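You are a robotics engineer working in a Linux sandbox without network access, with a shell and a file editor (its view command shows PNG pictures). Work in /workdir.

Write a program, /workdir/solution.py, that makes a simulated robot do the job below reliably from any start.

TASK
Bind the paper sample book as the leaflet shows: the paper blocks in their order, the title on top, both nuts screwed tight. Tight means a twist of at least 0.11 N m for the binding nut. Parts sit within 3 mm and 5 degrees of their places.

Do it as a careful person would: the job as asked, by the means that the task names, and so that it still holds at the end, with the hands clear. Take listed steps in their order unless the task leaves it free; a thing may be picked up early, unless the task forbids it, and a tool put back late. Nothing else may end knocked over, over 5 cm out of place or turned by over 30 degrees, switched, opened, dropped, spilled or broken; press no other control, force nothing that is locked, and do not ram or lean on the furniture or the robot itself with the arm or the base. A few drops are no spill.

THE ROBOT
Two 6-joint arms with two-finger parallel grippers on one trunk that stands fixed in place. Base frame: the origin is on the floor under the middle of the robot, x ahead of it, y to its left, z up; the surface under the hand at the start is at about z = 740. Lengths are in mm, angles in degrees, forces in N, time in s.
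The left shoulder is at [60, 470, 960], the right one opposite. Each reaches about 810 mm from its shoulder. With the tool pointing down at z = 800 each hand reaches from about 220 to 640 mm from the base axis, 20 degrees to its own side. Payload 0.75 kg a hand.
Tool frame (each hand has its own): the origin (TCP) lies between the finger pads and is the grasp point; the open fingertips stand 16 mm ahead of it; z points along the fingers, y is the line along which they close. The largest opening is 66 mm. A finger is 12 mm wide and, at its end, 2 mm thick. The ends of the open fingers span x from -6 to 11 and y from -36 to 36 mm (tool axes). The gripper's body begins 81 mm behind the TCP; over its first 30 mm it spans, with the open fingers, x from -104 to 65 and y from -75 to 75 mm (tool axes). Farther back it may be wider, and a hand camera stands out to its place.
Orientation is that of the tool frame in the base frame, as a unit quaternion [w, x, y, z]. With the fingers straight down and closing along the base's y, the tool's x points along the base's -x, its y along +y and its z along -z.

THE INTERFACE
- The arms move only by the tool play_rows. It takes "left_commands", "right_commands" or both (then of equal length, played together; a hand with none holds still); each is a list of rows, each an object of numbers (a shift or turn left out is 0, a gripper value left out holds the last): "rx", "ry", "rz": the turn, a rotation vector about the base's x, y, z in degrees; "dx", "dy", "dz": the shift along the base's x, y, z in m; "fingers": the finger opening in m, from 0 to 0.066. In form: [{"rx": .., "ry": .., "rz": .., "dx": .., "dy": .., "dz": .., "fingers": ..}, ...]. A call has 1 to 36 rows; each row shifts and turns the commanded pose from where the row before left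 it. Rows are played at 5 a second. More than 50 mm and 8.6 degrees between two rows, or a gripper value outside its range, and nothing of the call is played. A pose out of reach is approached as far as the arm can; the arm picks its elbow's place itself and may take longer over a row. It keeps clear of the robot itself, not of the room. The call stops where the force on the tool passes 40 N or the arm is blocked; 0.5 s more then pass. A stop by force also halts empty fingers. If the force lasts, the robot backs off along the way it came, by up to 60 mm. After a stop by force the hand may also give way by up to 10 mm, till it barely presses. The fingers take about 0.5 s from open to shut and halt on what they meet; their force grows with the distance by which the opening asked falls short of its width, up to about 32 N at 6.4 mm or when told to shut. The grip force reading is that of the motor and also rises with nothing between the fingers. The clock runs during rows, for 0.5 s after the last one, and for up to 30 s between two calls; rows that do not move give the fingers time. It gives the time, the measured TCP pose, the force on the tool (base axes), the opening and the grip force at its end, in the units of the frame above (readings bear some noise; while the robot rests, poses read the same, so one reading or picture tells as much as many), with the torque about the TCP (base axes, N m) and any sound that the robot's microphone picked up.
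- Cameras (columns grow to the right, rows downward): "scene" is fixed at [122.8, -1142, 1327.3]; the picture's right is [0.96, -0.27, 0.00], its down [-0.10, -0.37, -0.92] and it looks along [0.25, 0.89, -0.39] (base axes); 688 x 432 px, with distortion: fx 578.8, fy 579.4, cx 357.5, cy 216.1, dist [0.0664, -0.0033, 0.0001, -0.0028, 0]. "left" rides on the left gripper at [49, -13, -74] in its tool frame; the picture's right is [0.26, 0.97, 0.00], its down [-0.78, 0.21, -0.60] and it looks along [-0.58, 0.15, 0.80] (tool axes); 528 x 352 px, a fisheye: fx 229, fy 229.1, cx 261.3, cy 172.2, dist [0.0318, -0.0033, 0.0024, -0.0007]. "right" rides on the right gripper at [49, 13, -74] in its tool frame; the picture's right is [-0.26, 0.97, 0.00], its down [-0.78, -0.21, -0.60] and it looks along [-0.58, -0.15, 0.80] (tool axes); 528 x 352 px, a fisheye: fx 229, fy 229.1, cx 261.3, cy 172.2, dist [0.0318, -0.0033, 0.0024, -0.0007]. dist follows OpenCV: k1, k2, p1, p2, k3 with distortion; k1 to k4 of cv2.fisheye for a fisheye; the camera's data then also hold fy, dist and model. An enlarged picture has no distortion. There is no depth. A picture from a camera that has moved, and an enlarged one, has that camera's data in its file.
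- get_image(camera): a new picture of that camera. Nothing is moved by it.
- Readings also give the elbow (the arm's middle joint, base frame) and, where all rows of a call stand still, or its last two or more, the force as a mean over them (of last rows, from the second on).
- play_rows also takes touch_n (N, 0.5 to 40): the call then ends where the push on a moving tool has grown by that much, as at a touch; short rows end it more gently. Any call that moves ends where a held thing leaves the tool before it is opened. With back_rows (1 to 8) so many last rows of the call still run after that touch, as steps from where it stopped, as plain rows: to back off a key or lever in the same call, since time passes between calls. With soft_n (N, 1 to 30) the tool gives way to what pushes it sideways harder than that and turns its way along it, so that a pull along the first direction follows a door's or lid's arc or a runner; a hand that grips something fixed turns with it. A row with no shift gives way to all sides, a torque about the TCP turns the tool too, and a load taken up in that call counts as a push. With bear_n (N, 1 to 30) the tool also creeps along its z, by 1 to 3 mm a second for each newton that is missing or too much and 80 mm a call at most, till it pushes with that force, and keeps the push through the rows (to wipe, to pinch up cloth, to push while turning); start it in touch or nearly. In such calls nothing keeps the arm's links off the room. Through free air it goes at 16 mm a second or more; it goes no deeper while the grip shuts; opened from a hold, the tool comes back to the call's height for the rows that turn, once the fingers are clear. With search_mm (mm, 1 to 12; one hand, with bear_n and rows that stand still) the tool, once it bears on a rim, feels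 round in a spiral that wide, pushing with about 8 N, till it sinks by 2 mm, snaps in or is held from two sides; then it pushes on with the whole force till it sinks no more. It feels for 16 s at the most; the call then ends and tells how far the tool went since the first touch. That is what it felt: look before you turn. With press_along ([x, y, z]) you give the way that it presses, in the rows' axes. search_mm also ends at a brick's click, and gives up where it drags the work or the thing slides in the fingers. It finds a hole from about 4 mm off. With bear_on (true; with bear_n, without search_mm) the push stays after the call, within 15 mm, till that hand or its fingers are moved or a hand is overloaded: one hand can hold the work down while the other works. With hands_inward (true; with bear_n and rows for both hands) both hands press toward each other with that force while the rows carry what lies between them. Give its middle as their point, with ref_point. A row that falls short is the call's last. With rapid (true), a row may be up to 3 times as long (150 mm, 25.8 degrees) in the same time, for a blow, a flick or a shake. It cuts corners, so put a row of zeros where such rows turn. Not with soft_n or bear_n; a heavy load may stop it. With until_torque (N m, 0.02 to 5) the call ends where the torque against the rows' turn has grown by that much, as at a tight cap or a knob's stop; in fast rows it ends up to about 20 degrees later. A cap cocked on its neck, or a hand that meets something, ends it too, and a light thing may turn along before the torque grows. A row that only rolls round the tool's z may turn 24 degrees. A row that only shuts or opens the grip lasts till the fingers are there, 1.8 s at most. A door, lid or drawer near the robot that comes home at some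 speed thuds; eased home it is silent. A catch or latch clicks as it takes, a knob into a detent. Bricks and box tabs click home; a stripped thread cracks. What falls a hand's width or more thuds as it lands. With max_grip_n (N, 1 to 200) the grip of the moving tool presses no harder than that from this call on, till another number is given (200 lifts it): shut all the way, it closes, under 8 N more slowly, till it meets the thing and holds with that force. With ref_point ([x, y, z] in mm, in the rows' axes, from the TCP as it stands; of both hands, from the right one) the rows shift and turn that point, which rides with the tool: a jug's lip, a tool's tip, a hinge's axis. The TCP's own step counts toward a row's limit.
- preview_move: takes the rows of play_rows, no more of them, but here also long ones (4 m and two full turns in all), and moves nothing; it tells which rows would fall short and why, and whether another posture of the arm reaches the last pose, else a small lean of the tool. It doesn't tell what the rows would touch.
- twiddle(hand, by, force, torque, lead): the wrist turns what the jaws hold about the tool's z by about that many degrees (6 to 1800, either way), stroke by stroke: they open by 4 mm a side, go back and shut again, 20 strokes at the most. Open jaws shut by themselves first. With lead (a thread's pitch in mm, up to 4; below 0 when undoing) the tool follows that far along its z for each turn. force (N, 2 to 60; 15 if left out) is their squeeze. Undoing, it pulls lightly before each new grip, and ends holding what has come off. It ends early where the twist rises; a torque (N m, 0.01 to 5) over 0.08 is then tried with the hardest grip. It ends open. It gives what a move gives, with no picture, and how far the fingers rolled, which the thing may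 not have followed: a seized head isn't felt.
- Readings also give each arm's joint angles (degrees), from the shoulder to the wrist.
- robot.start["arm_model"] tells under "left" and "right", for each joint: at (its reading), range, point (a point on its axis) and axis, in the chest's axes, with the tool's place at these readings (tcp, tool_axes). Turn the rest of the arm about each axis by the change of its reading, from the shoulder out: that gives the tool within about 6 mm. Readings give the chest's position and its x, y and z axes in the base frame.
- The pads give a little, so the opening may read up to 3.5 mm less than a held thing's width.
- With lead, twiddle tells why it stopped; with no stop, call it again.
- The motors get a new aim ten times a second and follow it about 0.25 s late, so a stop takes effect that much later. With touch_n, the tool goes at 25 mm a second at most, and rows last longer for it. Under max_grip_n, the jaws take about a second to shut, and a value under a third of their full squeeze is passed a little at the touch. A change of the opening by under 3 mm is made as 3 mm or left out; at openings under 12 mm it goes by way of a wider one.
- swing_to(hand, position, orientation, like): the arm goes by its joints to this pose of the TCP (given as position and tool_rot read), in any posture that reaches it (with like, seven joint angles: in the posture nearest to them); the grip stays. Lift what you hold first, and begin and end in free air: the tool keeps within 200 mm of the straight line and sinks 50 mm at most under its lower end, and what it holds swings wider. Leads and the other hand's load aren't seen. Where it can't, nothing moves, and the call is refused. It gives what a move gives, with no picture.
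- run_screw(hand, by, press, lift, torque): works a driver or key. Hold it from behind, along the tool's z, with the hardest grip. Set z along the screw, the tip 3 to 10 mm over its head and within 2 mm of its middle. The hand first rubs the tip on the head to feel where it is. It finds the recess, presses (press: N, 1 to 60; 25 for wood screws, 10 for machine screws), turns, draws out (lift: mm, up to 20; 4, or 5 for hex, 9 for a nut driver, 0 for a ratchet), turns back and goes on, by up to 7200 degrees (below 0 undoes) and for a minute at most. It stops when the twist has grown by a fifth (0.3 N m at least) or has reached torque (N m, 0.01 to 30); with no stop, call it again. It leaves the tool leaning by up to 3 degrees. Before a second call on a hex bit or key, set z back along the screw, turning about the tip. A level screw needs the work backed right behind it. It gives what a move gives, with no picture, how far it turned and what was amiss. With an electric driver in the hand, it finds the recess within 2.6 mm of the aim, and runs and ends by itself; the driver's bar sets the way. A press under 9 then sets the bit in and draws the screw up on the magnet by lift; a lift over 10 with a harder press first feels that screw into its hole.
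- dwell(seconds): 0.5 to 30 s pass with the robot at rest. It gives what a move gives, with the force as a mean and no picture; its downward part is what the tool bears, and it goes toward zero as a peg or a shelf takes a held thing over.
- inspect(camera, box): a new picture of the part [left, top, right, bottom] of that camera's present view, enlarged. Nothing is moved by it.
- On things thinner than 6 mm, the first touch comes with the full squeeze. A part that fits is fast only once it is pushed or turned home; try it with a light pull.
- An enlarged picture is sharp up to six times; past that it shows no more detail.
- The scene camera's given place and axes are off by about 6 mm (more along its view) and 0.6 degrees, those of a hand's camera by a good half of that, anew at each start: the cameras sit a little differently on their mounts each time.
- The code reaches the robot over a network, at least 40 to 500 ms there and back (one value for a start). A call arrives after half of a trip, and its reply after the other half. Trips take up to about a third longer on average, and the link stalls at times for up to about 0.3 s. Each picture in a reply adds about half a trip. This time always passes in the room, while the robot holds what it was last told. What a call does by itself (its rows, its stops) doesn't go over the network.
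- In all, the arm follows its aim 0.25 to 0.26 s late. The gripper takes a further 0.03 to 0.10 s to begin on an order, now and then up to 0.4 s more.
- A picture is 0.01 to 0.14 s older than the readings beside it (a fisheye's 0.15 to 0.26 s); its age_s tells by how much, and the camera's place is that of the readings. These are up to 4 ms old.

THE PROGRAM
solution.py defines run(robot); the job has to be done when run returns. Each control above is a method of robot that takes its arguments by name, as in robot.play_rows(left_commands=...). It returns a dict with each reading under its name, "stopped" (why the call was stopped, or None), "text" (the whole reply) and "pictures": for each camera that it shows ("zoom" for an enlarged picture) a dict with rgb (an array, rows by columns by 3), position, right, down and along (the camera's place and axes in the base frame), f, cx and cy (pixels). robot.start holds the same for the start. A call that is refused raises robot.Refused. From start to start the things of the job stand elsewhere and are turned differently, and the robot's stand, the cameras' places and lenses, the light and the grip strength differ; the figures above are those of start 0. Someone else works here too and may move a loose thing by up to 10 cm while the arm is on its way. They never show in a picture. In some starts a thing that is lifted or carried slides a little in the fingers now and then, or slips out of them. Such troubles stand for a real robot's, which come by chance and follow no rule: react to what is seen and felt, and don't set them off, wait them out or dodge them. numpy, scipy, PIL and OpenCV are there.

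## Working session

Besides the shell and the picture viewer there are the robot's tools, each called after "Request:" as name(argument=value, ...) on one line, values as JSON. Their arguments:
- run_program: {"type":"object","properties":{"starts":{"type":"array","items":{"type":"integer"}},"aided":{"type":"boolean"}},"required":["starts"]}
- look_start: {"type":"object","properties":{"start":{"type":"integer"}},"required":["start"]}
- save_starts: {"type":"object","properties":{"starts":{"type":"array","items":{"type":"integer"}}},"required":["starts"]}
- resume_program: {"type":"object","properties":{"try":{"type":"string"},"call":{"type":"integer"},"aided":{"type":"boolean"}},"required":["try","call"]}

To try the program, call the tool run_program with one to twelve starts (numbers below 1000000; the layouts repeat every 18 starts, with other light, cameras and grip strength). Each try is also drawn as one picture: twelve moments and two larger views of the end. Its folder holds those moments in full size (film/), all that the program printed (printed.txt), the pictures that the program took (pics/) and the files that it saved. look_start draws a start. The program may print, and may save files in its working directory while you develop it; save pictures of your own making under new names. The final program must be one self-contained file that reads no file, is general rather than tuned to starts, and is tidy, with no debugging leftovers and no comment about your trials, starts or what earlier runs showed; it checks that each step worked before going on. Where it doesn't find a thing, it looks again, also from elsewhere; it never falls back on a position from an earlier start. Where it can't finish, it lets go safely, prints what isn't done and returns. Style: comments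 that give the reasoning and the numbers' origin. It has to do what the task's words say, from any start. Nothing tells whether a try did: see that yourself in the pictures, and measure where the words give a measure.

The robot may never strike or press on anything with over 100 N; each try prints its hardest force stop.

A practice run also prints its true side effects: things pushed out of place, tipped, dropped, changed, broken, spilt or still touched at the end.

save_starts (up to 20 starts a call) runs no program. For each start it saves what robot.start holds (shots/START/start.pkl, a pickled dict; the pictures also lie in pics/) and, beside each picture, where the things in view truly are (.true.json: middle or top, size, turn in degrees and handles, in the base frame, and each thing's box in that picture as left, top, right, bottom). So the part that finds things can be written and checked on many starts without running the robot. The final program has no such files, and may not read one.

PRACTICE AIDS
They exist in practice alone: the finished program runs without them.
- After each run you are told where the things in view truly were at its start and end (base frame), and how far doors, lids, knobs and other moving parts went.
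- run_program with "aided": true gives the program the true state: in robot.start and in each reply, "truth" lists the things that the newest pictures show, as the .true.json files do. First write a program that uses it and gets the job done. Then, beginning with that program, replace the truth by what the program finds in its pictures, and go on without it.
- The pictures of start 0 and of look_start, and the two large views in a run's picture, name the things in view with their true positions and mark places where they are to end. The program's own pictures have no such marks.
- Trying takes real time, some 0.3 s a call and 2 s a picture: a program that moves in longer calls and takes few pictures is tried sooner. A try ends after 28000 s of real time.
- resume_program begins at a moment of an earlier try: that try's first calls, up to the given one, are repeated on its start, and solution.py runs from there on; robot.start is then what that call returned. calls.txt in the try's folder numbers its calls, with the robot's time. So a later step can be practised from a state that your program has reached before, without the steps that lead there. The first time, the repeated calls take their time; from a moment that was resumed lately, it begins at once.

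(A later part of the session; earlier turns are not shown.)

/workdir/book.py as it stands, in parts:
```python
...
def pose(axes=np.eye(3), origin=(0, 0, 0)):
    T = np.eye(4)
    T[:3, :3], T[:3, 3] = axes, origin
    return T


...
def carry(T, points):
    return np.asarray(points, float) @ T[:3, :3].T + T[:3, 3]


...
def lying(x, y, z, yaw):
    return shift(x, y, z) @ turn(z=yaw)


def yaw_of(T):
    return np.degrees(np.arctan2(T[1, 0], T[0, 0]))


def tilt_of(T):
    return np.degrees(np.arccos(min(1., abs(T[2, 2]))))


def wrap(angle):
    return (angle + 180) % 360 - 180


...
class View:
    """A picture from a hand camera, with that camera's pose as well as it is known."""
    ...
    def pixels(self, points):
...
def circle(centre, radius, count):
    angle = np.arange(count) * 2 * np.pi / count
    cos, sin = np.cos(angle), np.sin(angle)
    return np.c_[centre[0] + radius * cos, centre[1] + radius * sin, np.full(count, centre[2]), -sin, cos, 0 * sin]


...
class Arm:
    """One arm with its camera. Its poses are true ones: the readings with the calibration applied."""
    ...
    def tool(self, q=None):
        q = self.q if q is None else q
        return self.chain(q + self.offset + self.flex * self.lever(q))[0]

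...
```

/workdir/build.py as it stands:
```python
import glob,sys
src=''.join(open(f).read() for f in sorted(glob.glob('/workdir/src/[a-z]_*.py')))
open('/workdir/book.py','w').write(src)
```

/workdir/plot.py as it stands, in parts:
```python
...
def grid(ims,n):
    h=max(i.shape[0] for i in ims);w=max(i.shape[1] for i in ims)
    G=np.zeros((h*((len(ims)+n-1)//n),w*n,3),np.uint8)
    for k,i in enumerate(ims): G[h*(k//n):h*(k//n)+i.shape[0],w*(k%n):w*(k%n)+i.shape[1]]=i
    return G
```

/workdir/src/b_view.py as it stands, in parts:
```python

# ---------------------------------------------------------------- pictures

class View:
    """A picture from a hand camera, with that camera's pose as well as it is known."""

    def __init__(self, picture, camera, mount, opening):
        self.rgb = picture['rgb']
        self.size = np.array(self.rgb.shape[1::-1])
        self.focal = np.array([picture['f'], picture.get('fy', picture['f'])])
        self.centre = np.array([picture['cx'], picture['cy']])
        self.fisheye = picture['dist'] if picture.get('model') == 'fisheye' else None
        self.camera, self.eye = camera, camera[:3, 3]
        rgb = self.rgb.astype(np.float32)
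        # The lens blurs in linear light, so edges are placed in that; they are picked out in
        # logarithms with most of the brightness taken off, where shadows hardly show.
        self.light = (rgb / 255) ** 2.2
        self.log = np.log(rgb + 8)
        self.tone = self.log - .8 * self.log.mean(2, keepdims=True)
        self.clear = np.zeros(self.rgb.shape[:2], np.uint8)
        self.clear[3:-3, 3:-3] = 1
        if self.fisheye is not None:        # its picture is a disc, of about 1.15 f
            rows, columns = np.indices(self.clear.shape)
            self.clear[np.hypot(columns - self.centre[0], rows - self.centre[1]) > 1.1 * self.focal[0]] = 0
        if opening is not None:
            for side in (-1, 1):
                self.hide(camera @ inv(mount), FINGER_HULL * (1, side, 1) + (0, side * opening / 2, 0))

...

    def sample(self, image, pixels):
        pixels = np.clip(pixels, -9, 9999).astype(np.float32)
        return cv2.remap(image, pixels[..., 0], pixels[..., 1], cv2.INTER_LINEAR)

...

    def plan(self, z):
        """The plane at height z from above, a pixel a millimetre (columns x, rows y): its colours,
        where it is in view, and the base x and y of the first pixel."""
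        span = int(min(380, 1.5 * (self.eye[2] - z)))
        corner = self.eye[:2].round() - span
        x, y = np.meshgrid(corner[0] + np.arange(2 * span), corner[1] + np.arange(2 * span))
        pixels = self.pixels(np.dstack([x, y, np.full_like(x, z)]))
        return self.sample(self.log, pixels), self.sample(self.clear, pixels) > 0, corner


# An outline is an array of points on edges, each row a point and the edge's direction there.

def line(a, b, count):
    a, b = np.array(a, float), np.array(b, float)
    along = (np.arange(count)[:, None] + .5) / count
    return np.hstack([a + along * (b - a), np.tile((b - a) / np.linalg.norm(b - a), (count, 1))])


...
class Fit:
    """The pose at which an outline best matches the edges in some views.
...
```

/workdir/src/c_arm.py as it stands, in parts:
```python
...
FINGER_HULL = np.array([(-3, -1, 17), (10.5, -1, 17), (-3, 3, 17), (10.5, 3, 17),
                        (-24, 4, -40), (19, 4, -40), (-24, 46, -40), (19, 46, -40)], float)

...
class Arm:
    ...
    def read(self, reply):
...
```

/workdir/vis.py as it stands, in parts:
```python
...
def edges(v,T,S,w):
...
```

Request:
run_program(starts=[1,9,11,13])

```text
start 1: the program ran to its end; ended at 79 s after 40 calls; force stops 0; side effects: none; picture: runs/009_start1/film.png
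truly, at the start (base frame, mm): back cover middle [487.0, 40.0, 768.0], turned -125.0 degrees; blue paper block middle [482.0, -239.0, 760.0], turned -90.0 degrees; green paper block middle [401.0, 361.0, 760.0], turned -92.0 degrees; yellow paper block middle [591.0, 355.0, 760.0], turned -95.0 degrees; pink paper block middle [387.0, -240.0, 760.0], turned -90.0 degrees; white paper block middle [496.0, 358.0, 760.0], turned -92.0 degrees; front cover middle [577.0, -238.0, 757.0], turned -92.0 degrees; binding nut middle [463.0, 214.0, 750.0], turned 179.0 degrees; binding nut middle [594.0, -119.0, 753.0], turned 71.0 degrees; cover board middle [472.0, -229.0, 748.0], turned -89.0 degrees; paper board middle [485.0, 348.0, 748.0], turned -92.0 degrees
truly, at the end (base frame, mm): back cover middle [487.0, 40.0, 768.0], turned -125.0 degrees; blue paper block middle [482.0, -239.0, 760.0], turned -90.0 degrees; green paper block middle [401.0, 361.0, 760.0], turned -92.0 degrees; yellow paper block middle [591.0, 355.0, 760.0], turned -95.0 degrees; pink paper block middle [387.0, -240.0, 760.0], turned -90.0 degrees; white paper block middle [496.0, 358.0, 760.0], turned -92.0 degrees; front cover middle [577.0, -238.0, 757.0], turned -92.0 degrees; binding nut middle [463.0, 214.0, 750.0], turned 179.0 degrees; binding nut middle [594.0, -119.0, 753.0], turned 71.0 degrees; paper board middle [485.0, 348.0, 748.0], turned -92.0 degrees; cover board middle [472.0, -229.0, 748.0], turned -89.0 degrees
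[1.2 0.8 1.1 0.1 0.3 0.2]

start 9: the program ran to its end; ended at 85 s after 40 calls; force stops 0; side effects: none; picture: runs/009_start9/film.png
truly, at the start (base frame, mm): back cover middle [487.0, 67.0, 768.0], turned 46.0 degrees; blue paper block middle [449.0, -211.0, 760.0], turned -91.0 degrees; green paper block middle [365.0, 365.0, 760.0], turned -91.0 degrees; yellow paper block middle [555.0, 365.0, 760.0], turned -93.0 degrees; pink paper block middle [354.0, -211.0, 760.0], turned -91.0 degrees; white paper block middle [460.0, 365.0, 760.0], turned -90.0 degrees; front cover middle [544.0, -210.0, 757.0], turned -93.0 degrees; binding nut middle [293.0, 288.0, 749.0], turned 155.0 degrees; binding nut middle [329.0, -102.0, 753.0], turned 162.0 degrees; cover board middle [439.0, -201.0, 748.0], turned -90.0 degrees; paper board middle [450.0, 355.0, 748.0], turned -90.0 degrees
truly, at the end (base frame, mm): back cover middle [487.0, 67.0, 768.0], turned 46.0 degrees; blue paper block middle [449.0, -211.0, 760.0], turned -91.0 degrees; green paper block middle [365.0, 365.0, 760.0], turned -91.0 degrees; yellow paper block middle [555.0, 365.0, 760.0], turned -93.0 degrees; pink paper block middle [354.0, -211.0, 760.0], turned -91.0 degrees; white paper block middle [460.0, 365.0, 760.0], turned -90.0 degrees; front cover middle [544.0, -210.0, 757.0], turned -93.0 degrees; binding nut middle [293.0, 288.0, 749.0], turned 155.0 degrees; binding nut middle [329.0, -102.0, 753.0], turned 162.0 degrees; paper board middle [450.0, 355.0, 748.0], turned -90.0 degrees; cover board middle [439.0, -201.0, 748.0], turned -90.0 degrees
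[1.4 1.1 1.  0.2 0.2 0.2]

start 11: the program ran to its end; ended at 81 s after 40 calls; force stops 0; side effects: none; picture: runs/009_start11/film.png
truly, at the start (base frame, mm): back cover middle [544.0, 170.0, 768.0], turned 121.0 degrees; blue paper block middle [547.0, -208.0, 760.0], turned -86.0 degrees; green paper block middle [432.0, 447.0, 760.0], turned -91.0 degrees; yellow paper block middle [622.0, 446.0, 760.0], turned -94.0 degrees; pink paper block middle [452.0, -217.0, 760.0], turned -86.0 degrees; white paper block middle [527.0, 446.0, 760.0], turned -90.0 degrees; front cover middle [642.0, -199.0, 757.0], turned -88.0 degrees; binding nut middle [638.0, 325.0, 753.0], turned -2.0 degrees; binding nut middle [544.0, -91.0, 753.0], turned 151.0 degrees; paper board middle [517.0, 436.0, 748.0], turned -90.0 degrees; cover board middle [536.0, -199.0, 748.0], turned -85.0 degrees
truly, at the end (base frame, mm): back cover middle [544.0, 170.0, 768.0], turned 121.0 degrees; blue paper block middle [547.0, -208.0, 760.0], turned -86.0 degrees; green paper block middle [432.0, 447.0, 760.0], turned -91.0 degrees; yellow paper block middle [622.0, 446.0, 760.0], turned -94.0 degrees; pink paper block middle [452.0, -217.0, 760.0], turned -86.0 degrees; white paper block middle [527.0, 446.0, 760.0], turned -90.0 degrees; front cover middle [642.0, -199.0, 757.0], turned -88.0 degrees; binding nut middle [638.0, 325.0, 753.0], turned -2.0 degrees; binding nut middle [544.0, -91.0, 753.0], turned 151.0 degrees; paper board middle [517.0, 436.0, 748.0], turned -90.0 degrees; cover board middle [536.0, -199.0, 748.0], turned -85.0 degrees
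[0.9 1.  1.2 0.2 0.2 0.2]

start 13: the program ran to its end; ended at 83 s after 40 calls; force stops 0; side effects: none; picture: runs/009_start13/film.png
truly, at the start (base frame, mm): back cover middle [489.0, 122.0, 768.0], turned 100.0 degrees; blue paper block middle [456.0, -171.0, 760.0], turned -90.0 degrees; green paper block middle [359.0, 436.0, 760.0], turned -92.0 degrees; yellow paper block middle [549.0, 431.0, 760.0], turned -95.0 degrees; pink paper block middle [361.0, -173.0, 760.0], turned -90.0 degrees; white paper block middle [454.0, 434.0, 760.0], turned -92.0 degrees; front cover middle [551.0, -169.0, 757.0], turned -92.0 degrees; binding nut middle [535.0, 270.0, 745.0], turned -55.0 degrees; binding nut middle [302.0, -223.0, 753.0], turned 16.0 degrees; paper board middle [444.0, 424.0, 748.0], turned -92.0 degrees; cover board middle [445.0, -161.0, 748.0], turned -89.0 degrees; sample book leaflet middle [741.0, 166.0, 873.0], turned -99.0 degrees
truly, at the end (base frame, mm): back cover middle [489.0, 122.0, 768.0], turned 100.0 degrees; blue paper block middle [456.0, -171.0, 760.0], turned -90.0 degrees; green paper block middle [359.0, 436.0, 760.0], turned -92.0 degrees; yellow paper block middle [549.0, 431.0, 760.0], turned -95.0 degrees; pink paper block middle [361.0, -173.0, 760.0], turned -90.0 degrees; white paper block middle [454.0, 434.0, 760.0], turned -92.0 degrees; front cover middle [551.0, -169.0, 757.0], turned -92.0 degrees; binding nut middle [535.0, 270.0, 745.0], turned -55.0 degrees; binding nut middle [302.0, -223.0, 753.0], turned 16.0 degrees; paper board middle [444.0, 424.0, 748.0], turned -92.0 degrees; cover board middle [445.0, -161.0, 748.0], turned -89.0 degrees
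[0.5 0.5 1.4 0.1 0.2 0.2]
```

```bash
cd /workdir && cat > d1.py <<'E'
import pickle,sys
from plot import *
L=pickle.load(open('runs/009_start11/log.pkl','rb'))['log']
ims=[l['pic']['rgb'][:,:,::-1] for l in L if l['k']!='f']
cv2.imwrite('view/a.png',grid(ims,3))
E
python d1.py
```

```text
(no output)
```

View /workdir/view/a.png

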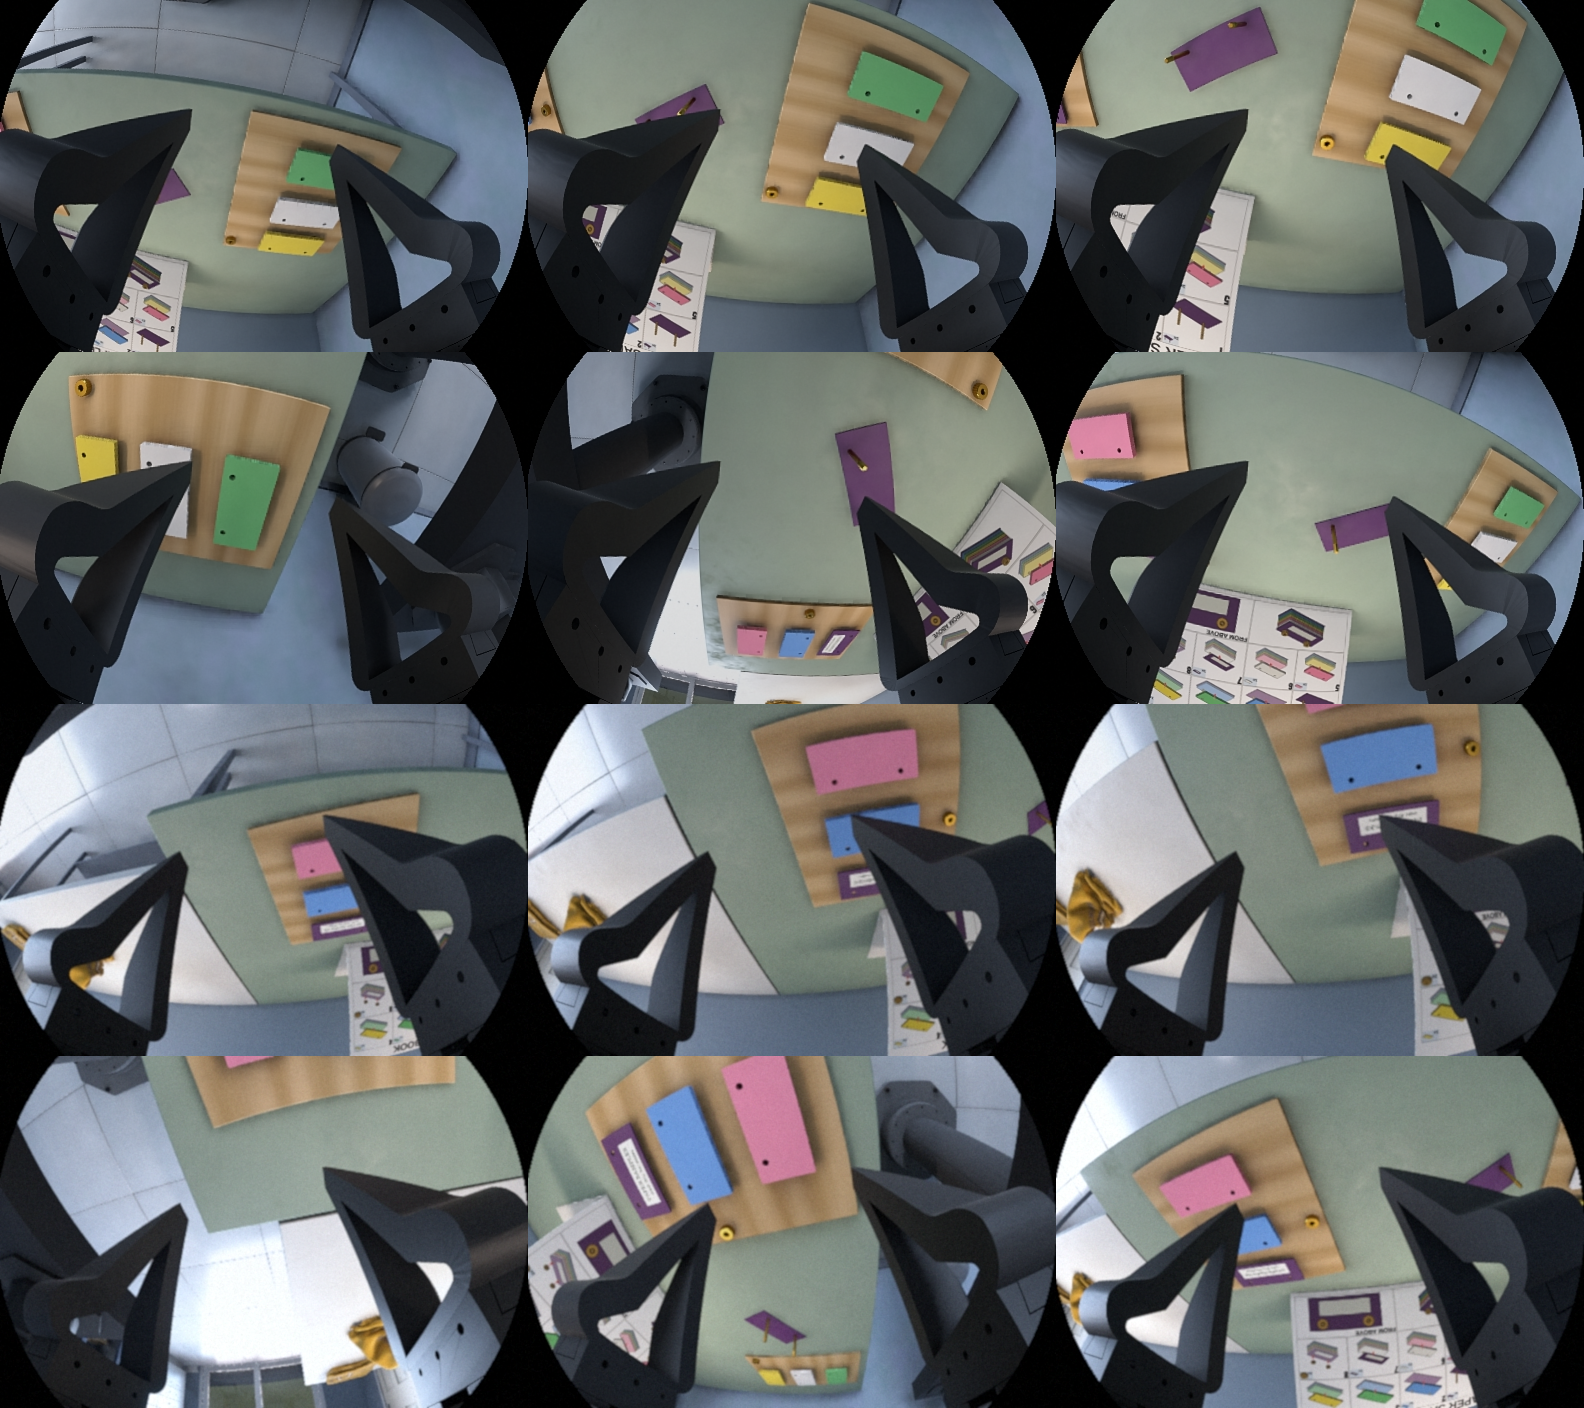

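```bash
cd /workdir && cat > dev.py <<'E'
import pickle,json,sys,time
sys.path.insert(0,'/workdir')
from plot import grid,plot
from book import *
np.set_printoptions(precision=2,suppress=True,linewidth=200)
class Fake:
    def __init__(s,st): s.start=st
def truth(s):
    d={}
    for c in ('left','right','scene'):
        e={}
        for t in json.load(open(f'/workdir/shots/{s%18}/pics/000_{c}.true.json'))['things']: e.setdefault(t['name'],[]).append(t)
        for k in e:
            if len(e[k])>len(d.get(k,[])): d[k]=e[k]
    return d
def view_of(a,l):
    v=View(l['pic'],a.tool(l['q'])@a.mount,a.mount,l['opening']); v.q=l['q']; return v
def draw(v,pts=(),k=1,cols=((0,0,255),(0,255,0),(255,0,0)),mask=False):
    im=v.rgb[:,:,::-1].copy()
    if mask: im[v.clear==0]=im[v.clear==0]//2+np.uint8([60,0,0])
    im=cv2.resize(im,None,fx=k,fy=k,interpolation=cv2.INTER_CUBIC)
    for P,c in zip(pts,cols):
        if len(P):
            for u in v.pixels(P):
                if abs(u).max()<5000: cv2.circle(im,tuple(int(x) for x in (u+.5)*k),1,c,-1)
    return im
def drawfit(f,k=1):
    P=carry(f.pose,f.outline[:,:3]); return draw(f.view,[P[~f.matched&f.visible],P[f.matched],P[~f.visible]],k)
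E
cat > d2.py <<'E'
from dev import *
TONES={'purple':(.38,.31),'blue':(-.28,.28),'green':(-.44,-.45),'white':(.04,-.04),'pink':(.5,.14),'yellow':(.12,-.93),'wood':(.25,-.38),'table':(-.08,-.2),'shade':(-.11,-.07),'room':(-.14,.13)}
C=np.uint8([(160,0,160),(255,100,0),(0,200,0),(255,255,255),(180,130,255),(0,255,255),(40,110,170),(90,130,90),(80,100,80),(130,110,100)])
def cls(v):
    L=cv2.GaussianBlur(v.log,(0,0),1); c=L[...,[0,2]]-L[...,1:2]
    d=np.linalg.norm(c[:,:,None]-np.array(list(TONES.values())),axis=3); im=C[d.argmin(2)]; im[v.clear==0]//=4; return im
ims=[]
for s,c in ((2,'left'),(7,'right'),(9,'left'),(11,'right'),(10,'right'),(14,'left'),(15,'right'),(16,'left'),(5,'right'),(13,'right'),(17,'right'),(3,'right')):
    st=pickle.load(open(f'shots/{s}/start.pkl','rb')); a=Arm(Fake(st),c); v=View(a.lens,a.tool()@a.mount,a.mount,66); ims.append(cls(v))
cv2.imwrite('view/a.png',grid(ims,3))
E
OMP_NUM_THREADS=1 timeout 100 python d2.py
```

```text
(no output)
```

View /workdir/view/a.png

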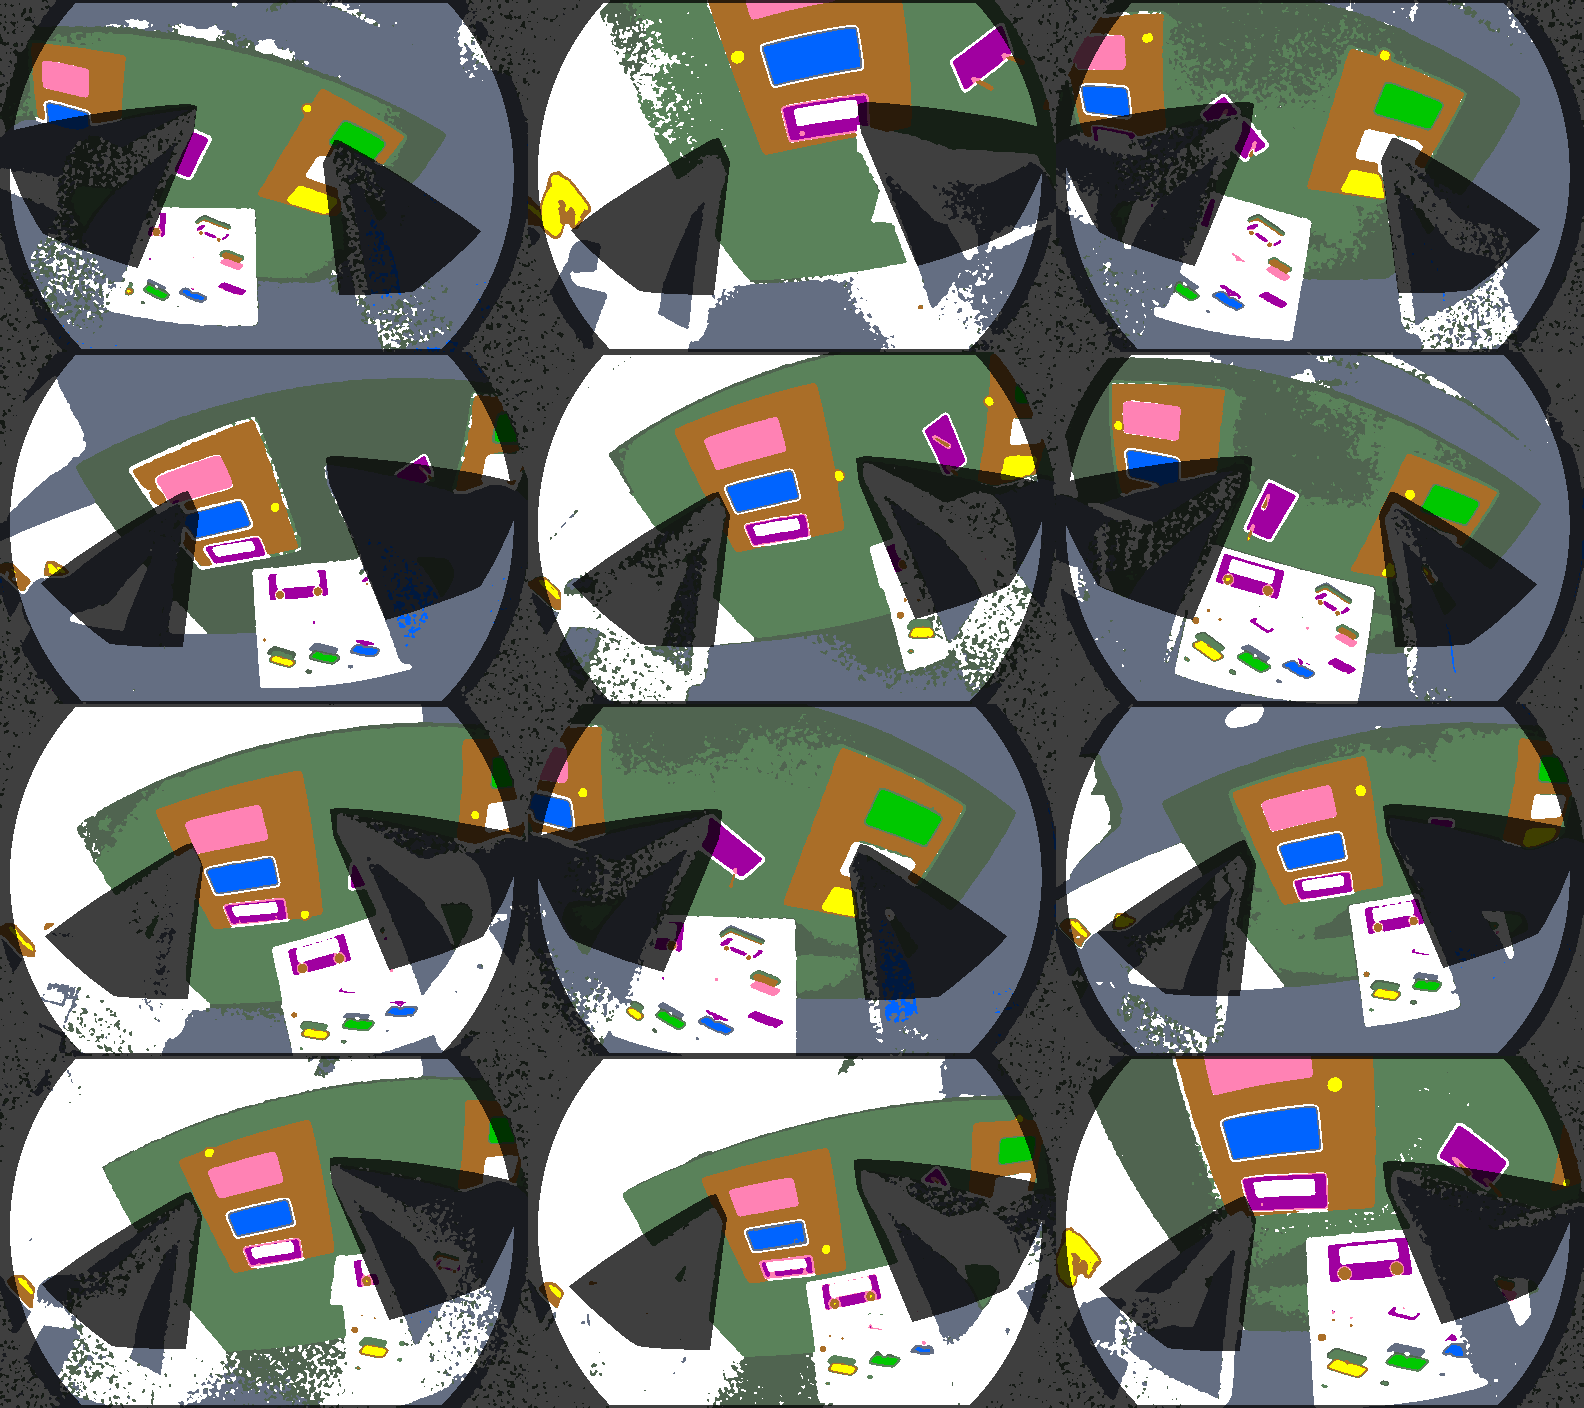

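```bash
cd /workdir && python - <<'E'
s=open('src/c_arm.py').read()
s=s.replace("""(-24, 4, -40), (19, 4, -40), (-24, 46, -40), (19, 46, -40)], float)""","""(-34, 6, -66), (22, 6, -66), (-34, 62, -66), (22, 62, -66)], float)""")
open('src/c_arm.py','w').write(s)
s=open('src/b_view.py').read()
s=s.replace("""# ---------------------------------------------------------------- pictures
""","""# ---------------------------------------------------------------- pictures

# Colours as log(red / green) and log(blue / green), which shading leaves alone: means over many
# pictures, some 0.3 apart where a camera's cast is about 0.07. Brass comes out as yellow.
COLOURS = {'purple': (.38, .31), 'blue': (-.28, .28), 'green': (-.44, -.45), 'white': (.04, -.04),
           'pink': (.5, .14), 'yellow': (.12, -.93), 'wood': (.25, -.38), 'table': (-.08, -.2),
           'shaded table': (-.11, -.07), 'room': (-.14, .13)}
COLOUR = {name: index + 1 for index, name in enumerate(COLOURS)}        # 0 stands for unseen
""")
s=s.replace("""        self.log = np.log(rgb + 8)
        self.tone = self.log - .8 * self.log.mean(2, keepdims=True)
""","""        log = np.log(rgb + 8)
        self.tone = log - .8 * log.mean(2, keepdims=True)
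""")
a=s.index("    def plan(self, z):"); b=s.index("# An outline is")
s=s[:a]+'''    def colours(self):
        smooth = cv2.GaussianBlur(self.tone, (0, 0), 1)
        ratios = smooth[..., None, [0, 2]] - smooth[..., None, 1:2]
        nearest = ((ratios - np.float32(list(COLOURS.values()))) ** 2).sum(3).argmin(2)
        return (nearest + 1).astype(np.uint8) * self.clear

    def plan(self, z):
        """The colours of the plane at height z from above, a pixel a millimetre (columns x, rows y),
        and the base x and y of the first pixel."""
        span = int(min(380, 1.5 * (self.eye[2] - z)))
        corner = self.eye[:2].round() - span
        x, y = np.meshgrid(corner[0] + np.arange(2 * span), corner[1] + np.arange(2 * span))
        pixels = self.pixels(np.dstack([x, y, np.full_like(x, z)]))
        return self.sample(self.colours(), pixels, cv2.INTER_NEAREST), corner


'''+s[b:]
s=s.replace("""    def sample(self, image, pixels):""","""    def sample(self, image, pixels, how=cv2.INTER_LINEAR):""").replace("pixels[..., 1], cv2.INTER_LINEAR)","pixels[..., 1], how)")
open('src/b_view.py','w').write(s)
E
cat > src/d_parts.py <<'E'


# ---------------------------------------------------------------- the parts
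# A flat part's frame: origin in the middle of its underside, x along it, y toward its holes.
# Sizes are as measured in enlarged pictures.

TABLE = 740.
RISER = 756.            # the loose parts start on risers this high
HOLES = np.array([(40., 18.), (-40., 18.)])
HOLE_RADIUS, POST_RADIUS, POST_TOP = 3.4, 2.9, 56.2
NUT_RADIUS, NUT_HEIGHT, NUT_BORE = 10., 10., 3.


class Part:
    """A cover or a block of paper, and where it was last seen."""

    def __init__(self, name, colour, length, width, thickness, floor=RISER):
        self.name, self.colour, self.floor = name, colour, floor
        self.half, self.thickness = np.array([length, width]) / 2, thickness
        self.pose = None

    def corners(self):
        return np.array([(x * self.half[0], y * self.half[1], z)
                         for x in (-1, 1) for y in (-1, 1) for z in (0, self.thickness)])

    def border(self, eye):
        """Its border against the background: the lower edge of a side that faces the eye, else the upper."""
        (a, b), edges = self.half, []
        for s in (-1, 1):
            z = 0 if eye[0] * s > a else self.thickness
            edges.append(line((s * a, 2 - b, z), (s * a, b - 2, z), 18))
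            z = 0 if eye[1] * s > b else self.thickness
            edges.append(line((2 - a, s * b, z), (a - 2, s * b, z), 36))
        return np.vstack(edges)

    def outline(self, eye):
        return np.vstack([self.border(eye)] + [circle((*hole, self.thickness), HOLE_RADIUS, 20) for hole in HOLES])

    def matches(self, blob):
        """The front cover is the purple thing with a white label in it."""
        return self.colour != 'purple' or (blob.white > .1) == (self.name == 'front cover')


def post_outline(eye, hole, foot):
    """Both flanks of a post from height `foot` up, as far as the chamfer at its tip."""
    away = np.array(eye[:2]) - hole
    bearing, spread = np.arctan2(away[1], away[0]), np.arccos(min(1, POST_RADIUS / np.linalg.norm(away)))
    flanks = [hole + POST_RADIUS * np.array([np.cos(a), np.sin(a)]) for a in (bearing - spread, bearing + spread)]
    return np.vstack([line((*p, foot + 2), (*p, POST_TOP - 2), 14) for p in flanks])


class Book(Part):
    """The back cover with its posts and whatever has been threaded on them."""

    def __init__(self):
        super().__init__('book', 'purple', 127, 60, 3, TABLE)
        self.layers = 0

    def add(self, part):
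        self.layers += 1
        self.thickness += part.thickness
        self.colour = part.colour

    def corners(self):
        return np.vstack([super().corners(), np.c_[HOLES, [POST_TOP] * 2]])

    def outline(self, eye):
        return np.vstack([self.border(eye)] + [post_outline(eye, hole, self.thickness) for hole in HOLES]
                         + [circle((*hole, POST_TOP), 2, 12) for hole in HOLES])


class Blob:
    """A patch of one colour in a plan: its enclosing rectangle and what lies in and round it."""

    def __init__(self, contour, plan, corner):
        centre, sides, angle = cv2.minAreaRect(contour)
        self.centre, self.length, self.width = corner + centre, max(sides), min(sides)
        self.yaw = angle if sides[0] >= sides[1] else angle + 90
        x, y, w, h = cv2.boundingRect(contour)
        near = np.pad(plan, 14)[y:y + h + 28, x:x + w + 28]
        outside = np.ones_like(near)
        cv2.fillConvexPoly(outside, cv2.convexHull(contour) - (x - 14, y - 14), 0)
        distance = cv2.distanceTransform(outside, cv2.DIST_L2, 3)
        self.area = int((outside == 0).sum())
        self.white = (near[outside == 0] == COLOUR['white']).mean()
        self.whole = (near[distance < 3] == 0).mean() < .01
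        around = near[(distance > 4) & (distance < 14) & (near > 0)]
        # Real things lie on wood or table; the leaflet's drawings are surrounded by white.
        ground = [COLOUR[c] for c in ('wood', 'table', 'shaded table')]
        self.grounded = np.isin(around, ground).sum() / max(1, around.size)


def find_blobs(view, colour, z):
    plan, corner = view.plan(z)
    mask = cv2.morphologyEx((plan == COLOUR[colour]).astype(np.uint8), cv2.MORPH_OPEN, np.ones((4, 4)))
    contours = cv2.findContours(mask, cv2.RETR_EXTERNAL, cv2.CHAIN_APPROX_SIMPLE)[0]
    return [Blob(contour, plan, corner) for contour in contours if cv2.contourArea(contour) > 60]


def spot(view, part):
    """The patches that may be this part, or some of it, the likeliest first."""
    blobs = [b for b in find_blobs(view, part.colour, part.floor + part.thickness)
             if b.area > (4000 if b.whole else 900) and b.length < 190 and b.width < 125 and b.grounded > .55
             and part.matches(b)]
    return sorted(blobs, key=lambda b: -b.area * b.grounded)


def measure(view, part, blob, level):
    """The part's pose from its patch, or None. `level`: how many degrees it may seem to lean."""
    top = np.r_[blob.centre, part.floor + part.thickness]
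    guesses = [top]
    if blob.whole:      # the patch's length tells its distance, should it not lie where it did
        guesses.append(view.eye + (top - view.eye) * 2 * part.half[0] / blob.length)
    for x, y, z in guesses:
        fits = [Fit(view, lying(x, y, z - part.thickness, blob.yaw + flip), part.outline,
                    (8, 8, 8, level, level, 5), 5) for flip in (0, 180)]
        best = max(fits, key=lambda fit: fit.matched.sum())
        if best.share > .7 and best.visible.mean() > .6:
            return best
E
python build.py && cat > d3.py <<'E'
from dev import *
def parts(): return [Book()]+[Part(c+' paper block',c,124.8,57.8,8) for c in('blue','green','yellow','pink','white')]+[Part('front cover','purple',127,60,3)]
ims=[]
for s in (1,9,11,13):
    D=pickle.load(open(f'runs/009_start{s}/log.pkl','rb')); tr=truth(s); A={h:Arm(Fake(D['start']),h) for h in('left','right')}
    for l in D['log']:
        if l['k']=='f': continue
        v=view_of(A[l['side']],l); out=[]
        for p in parts():
            t=tr['back cover' if p.name=='book' else p.name][0]
            for b in spot(v,p):
                d=np.linalg.norm(b.centre-t['centre'][:2]); f=measure(v,p,b,4)
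                out.append('%s%s%d'%(p.name[:2],'' if b.whole else '~',d)+('' if f is None else '[%.2f y%d t%.1f z%d]'%(f.share,wrap(yaw_of(f.pose)-t['yaw']),tilt_of(f.pose),f.pose[2,3]-p.floor)))
        if s in(1,11): print(s,l['side'][0],l['k'],' '.join(out))
E
OMP_NUM_THREADS=1 timeout 300 python d3.py
```

```text
1 l 0 gr~18[0.75 y0 t3.8 z-8] ye42[0.74 y0 t3.4 z-20] wh26[0.75 y0 t4.3 z-12]
1 l 1 bo15[0.97 y0 t4.7 z7] gr10[1.00 y0 t3.7 z-1] ye19[0.76 y0 t4.7 z-10] wh~248 wh12[1.00 y2 t6.7 z-9] wh~294
1 l 2 bo~12 ye~12[0.99 y0 t5.1 z-11] wh9[1.00 y0 t4.1 z-2]
1 l 3 gr11[1.00 y0 t3.6 z-1] ye~20 wh~12[1.00 y1 t3.3 z-7]
1 l 4 bo13[0.95 y0 t4.2 z2] ye~46
1 l 5 bo~11[0.93 y0 t4.4 z-4] bl~8 gr~16[0.90 y0 t3.3 z-5] pi~37 wh~28
1 r 0 bo~60 bl~16 pi~6[1.00 y4 t5.7 z-6] pi~148 wh~884 wh~601
1 r 1 bo~37[0.85 y4 t4.5 z0] bl~9[1.00 y4 t4.5 z-6] pi~14[1.00 y3 t0.9 z-3] wh~909 fr~23
1 r 2 bl~25 wh~332
1 r 3 bl~49 pi~33
1 r 4 bo25[0.95 y4 t2.9 z-9] bl~6[0.99 y4 t3.5 z-1] pi~12
1 r 5 bo~34 pi23[0.88 y3 t2.4 z3] wh~423 wh~85
11 l 0 gr~44 ye27[0.72 y0 t4.0 z-1] wh~25 wh~222 fr~436
11 l 1 bo~32 gr17[1.00 y2 t2.8 z-6] ye~31 wh~15[1.00 y1 t3.2 z-11] wh~333
11 l 2 bo12[0.95 y0 t2.5 z7] gr~18[1.00 y1 t1.8 z-10] ye~16 wh~380 wh15[1.00 y0 t2.8 z-6]
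11 l 3 gr12[1.00 y2 t2.5 z-3] ye~45 wh~38 wh~61
11 l 4 bo~8 wh~339 wh~528
11 l 5 bo~22 gr~72 pi~17[0.74 y2 t0.7 z4] wh~83 wh~637
11 r 0 bl~43 pi~39 wh~920 wh~719 wh~698
11 r 1 bl~43 pi11[1.00 y-2 t6.9 z2] wh~933 wh~673 fr~42
11 r 2 bl12[1.00 y-1 t6.3 z2] wh~952 wh~702 fr~39
11 r 3 
11 r 4 bl~12[0.76 y-2 t4.1 z-7] pi8[1.00 y-2 t3.2 z-2] wh~638 fr22[0.95 y-3 t7.1 z-11]
11 r 5 bo~49 bl~51 pi~23[0.87 y-2 t5.1 z-12] wh673 wh~823 fr~47
```

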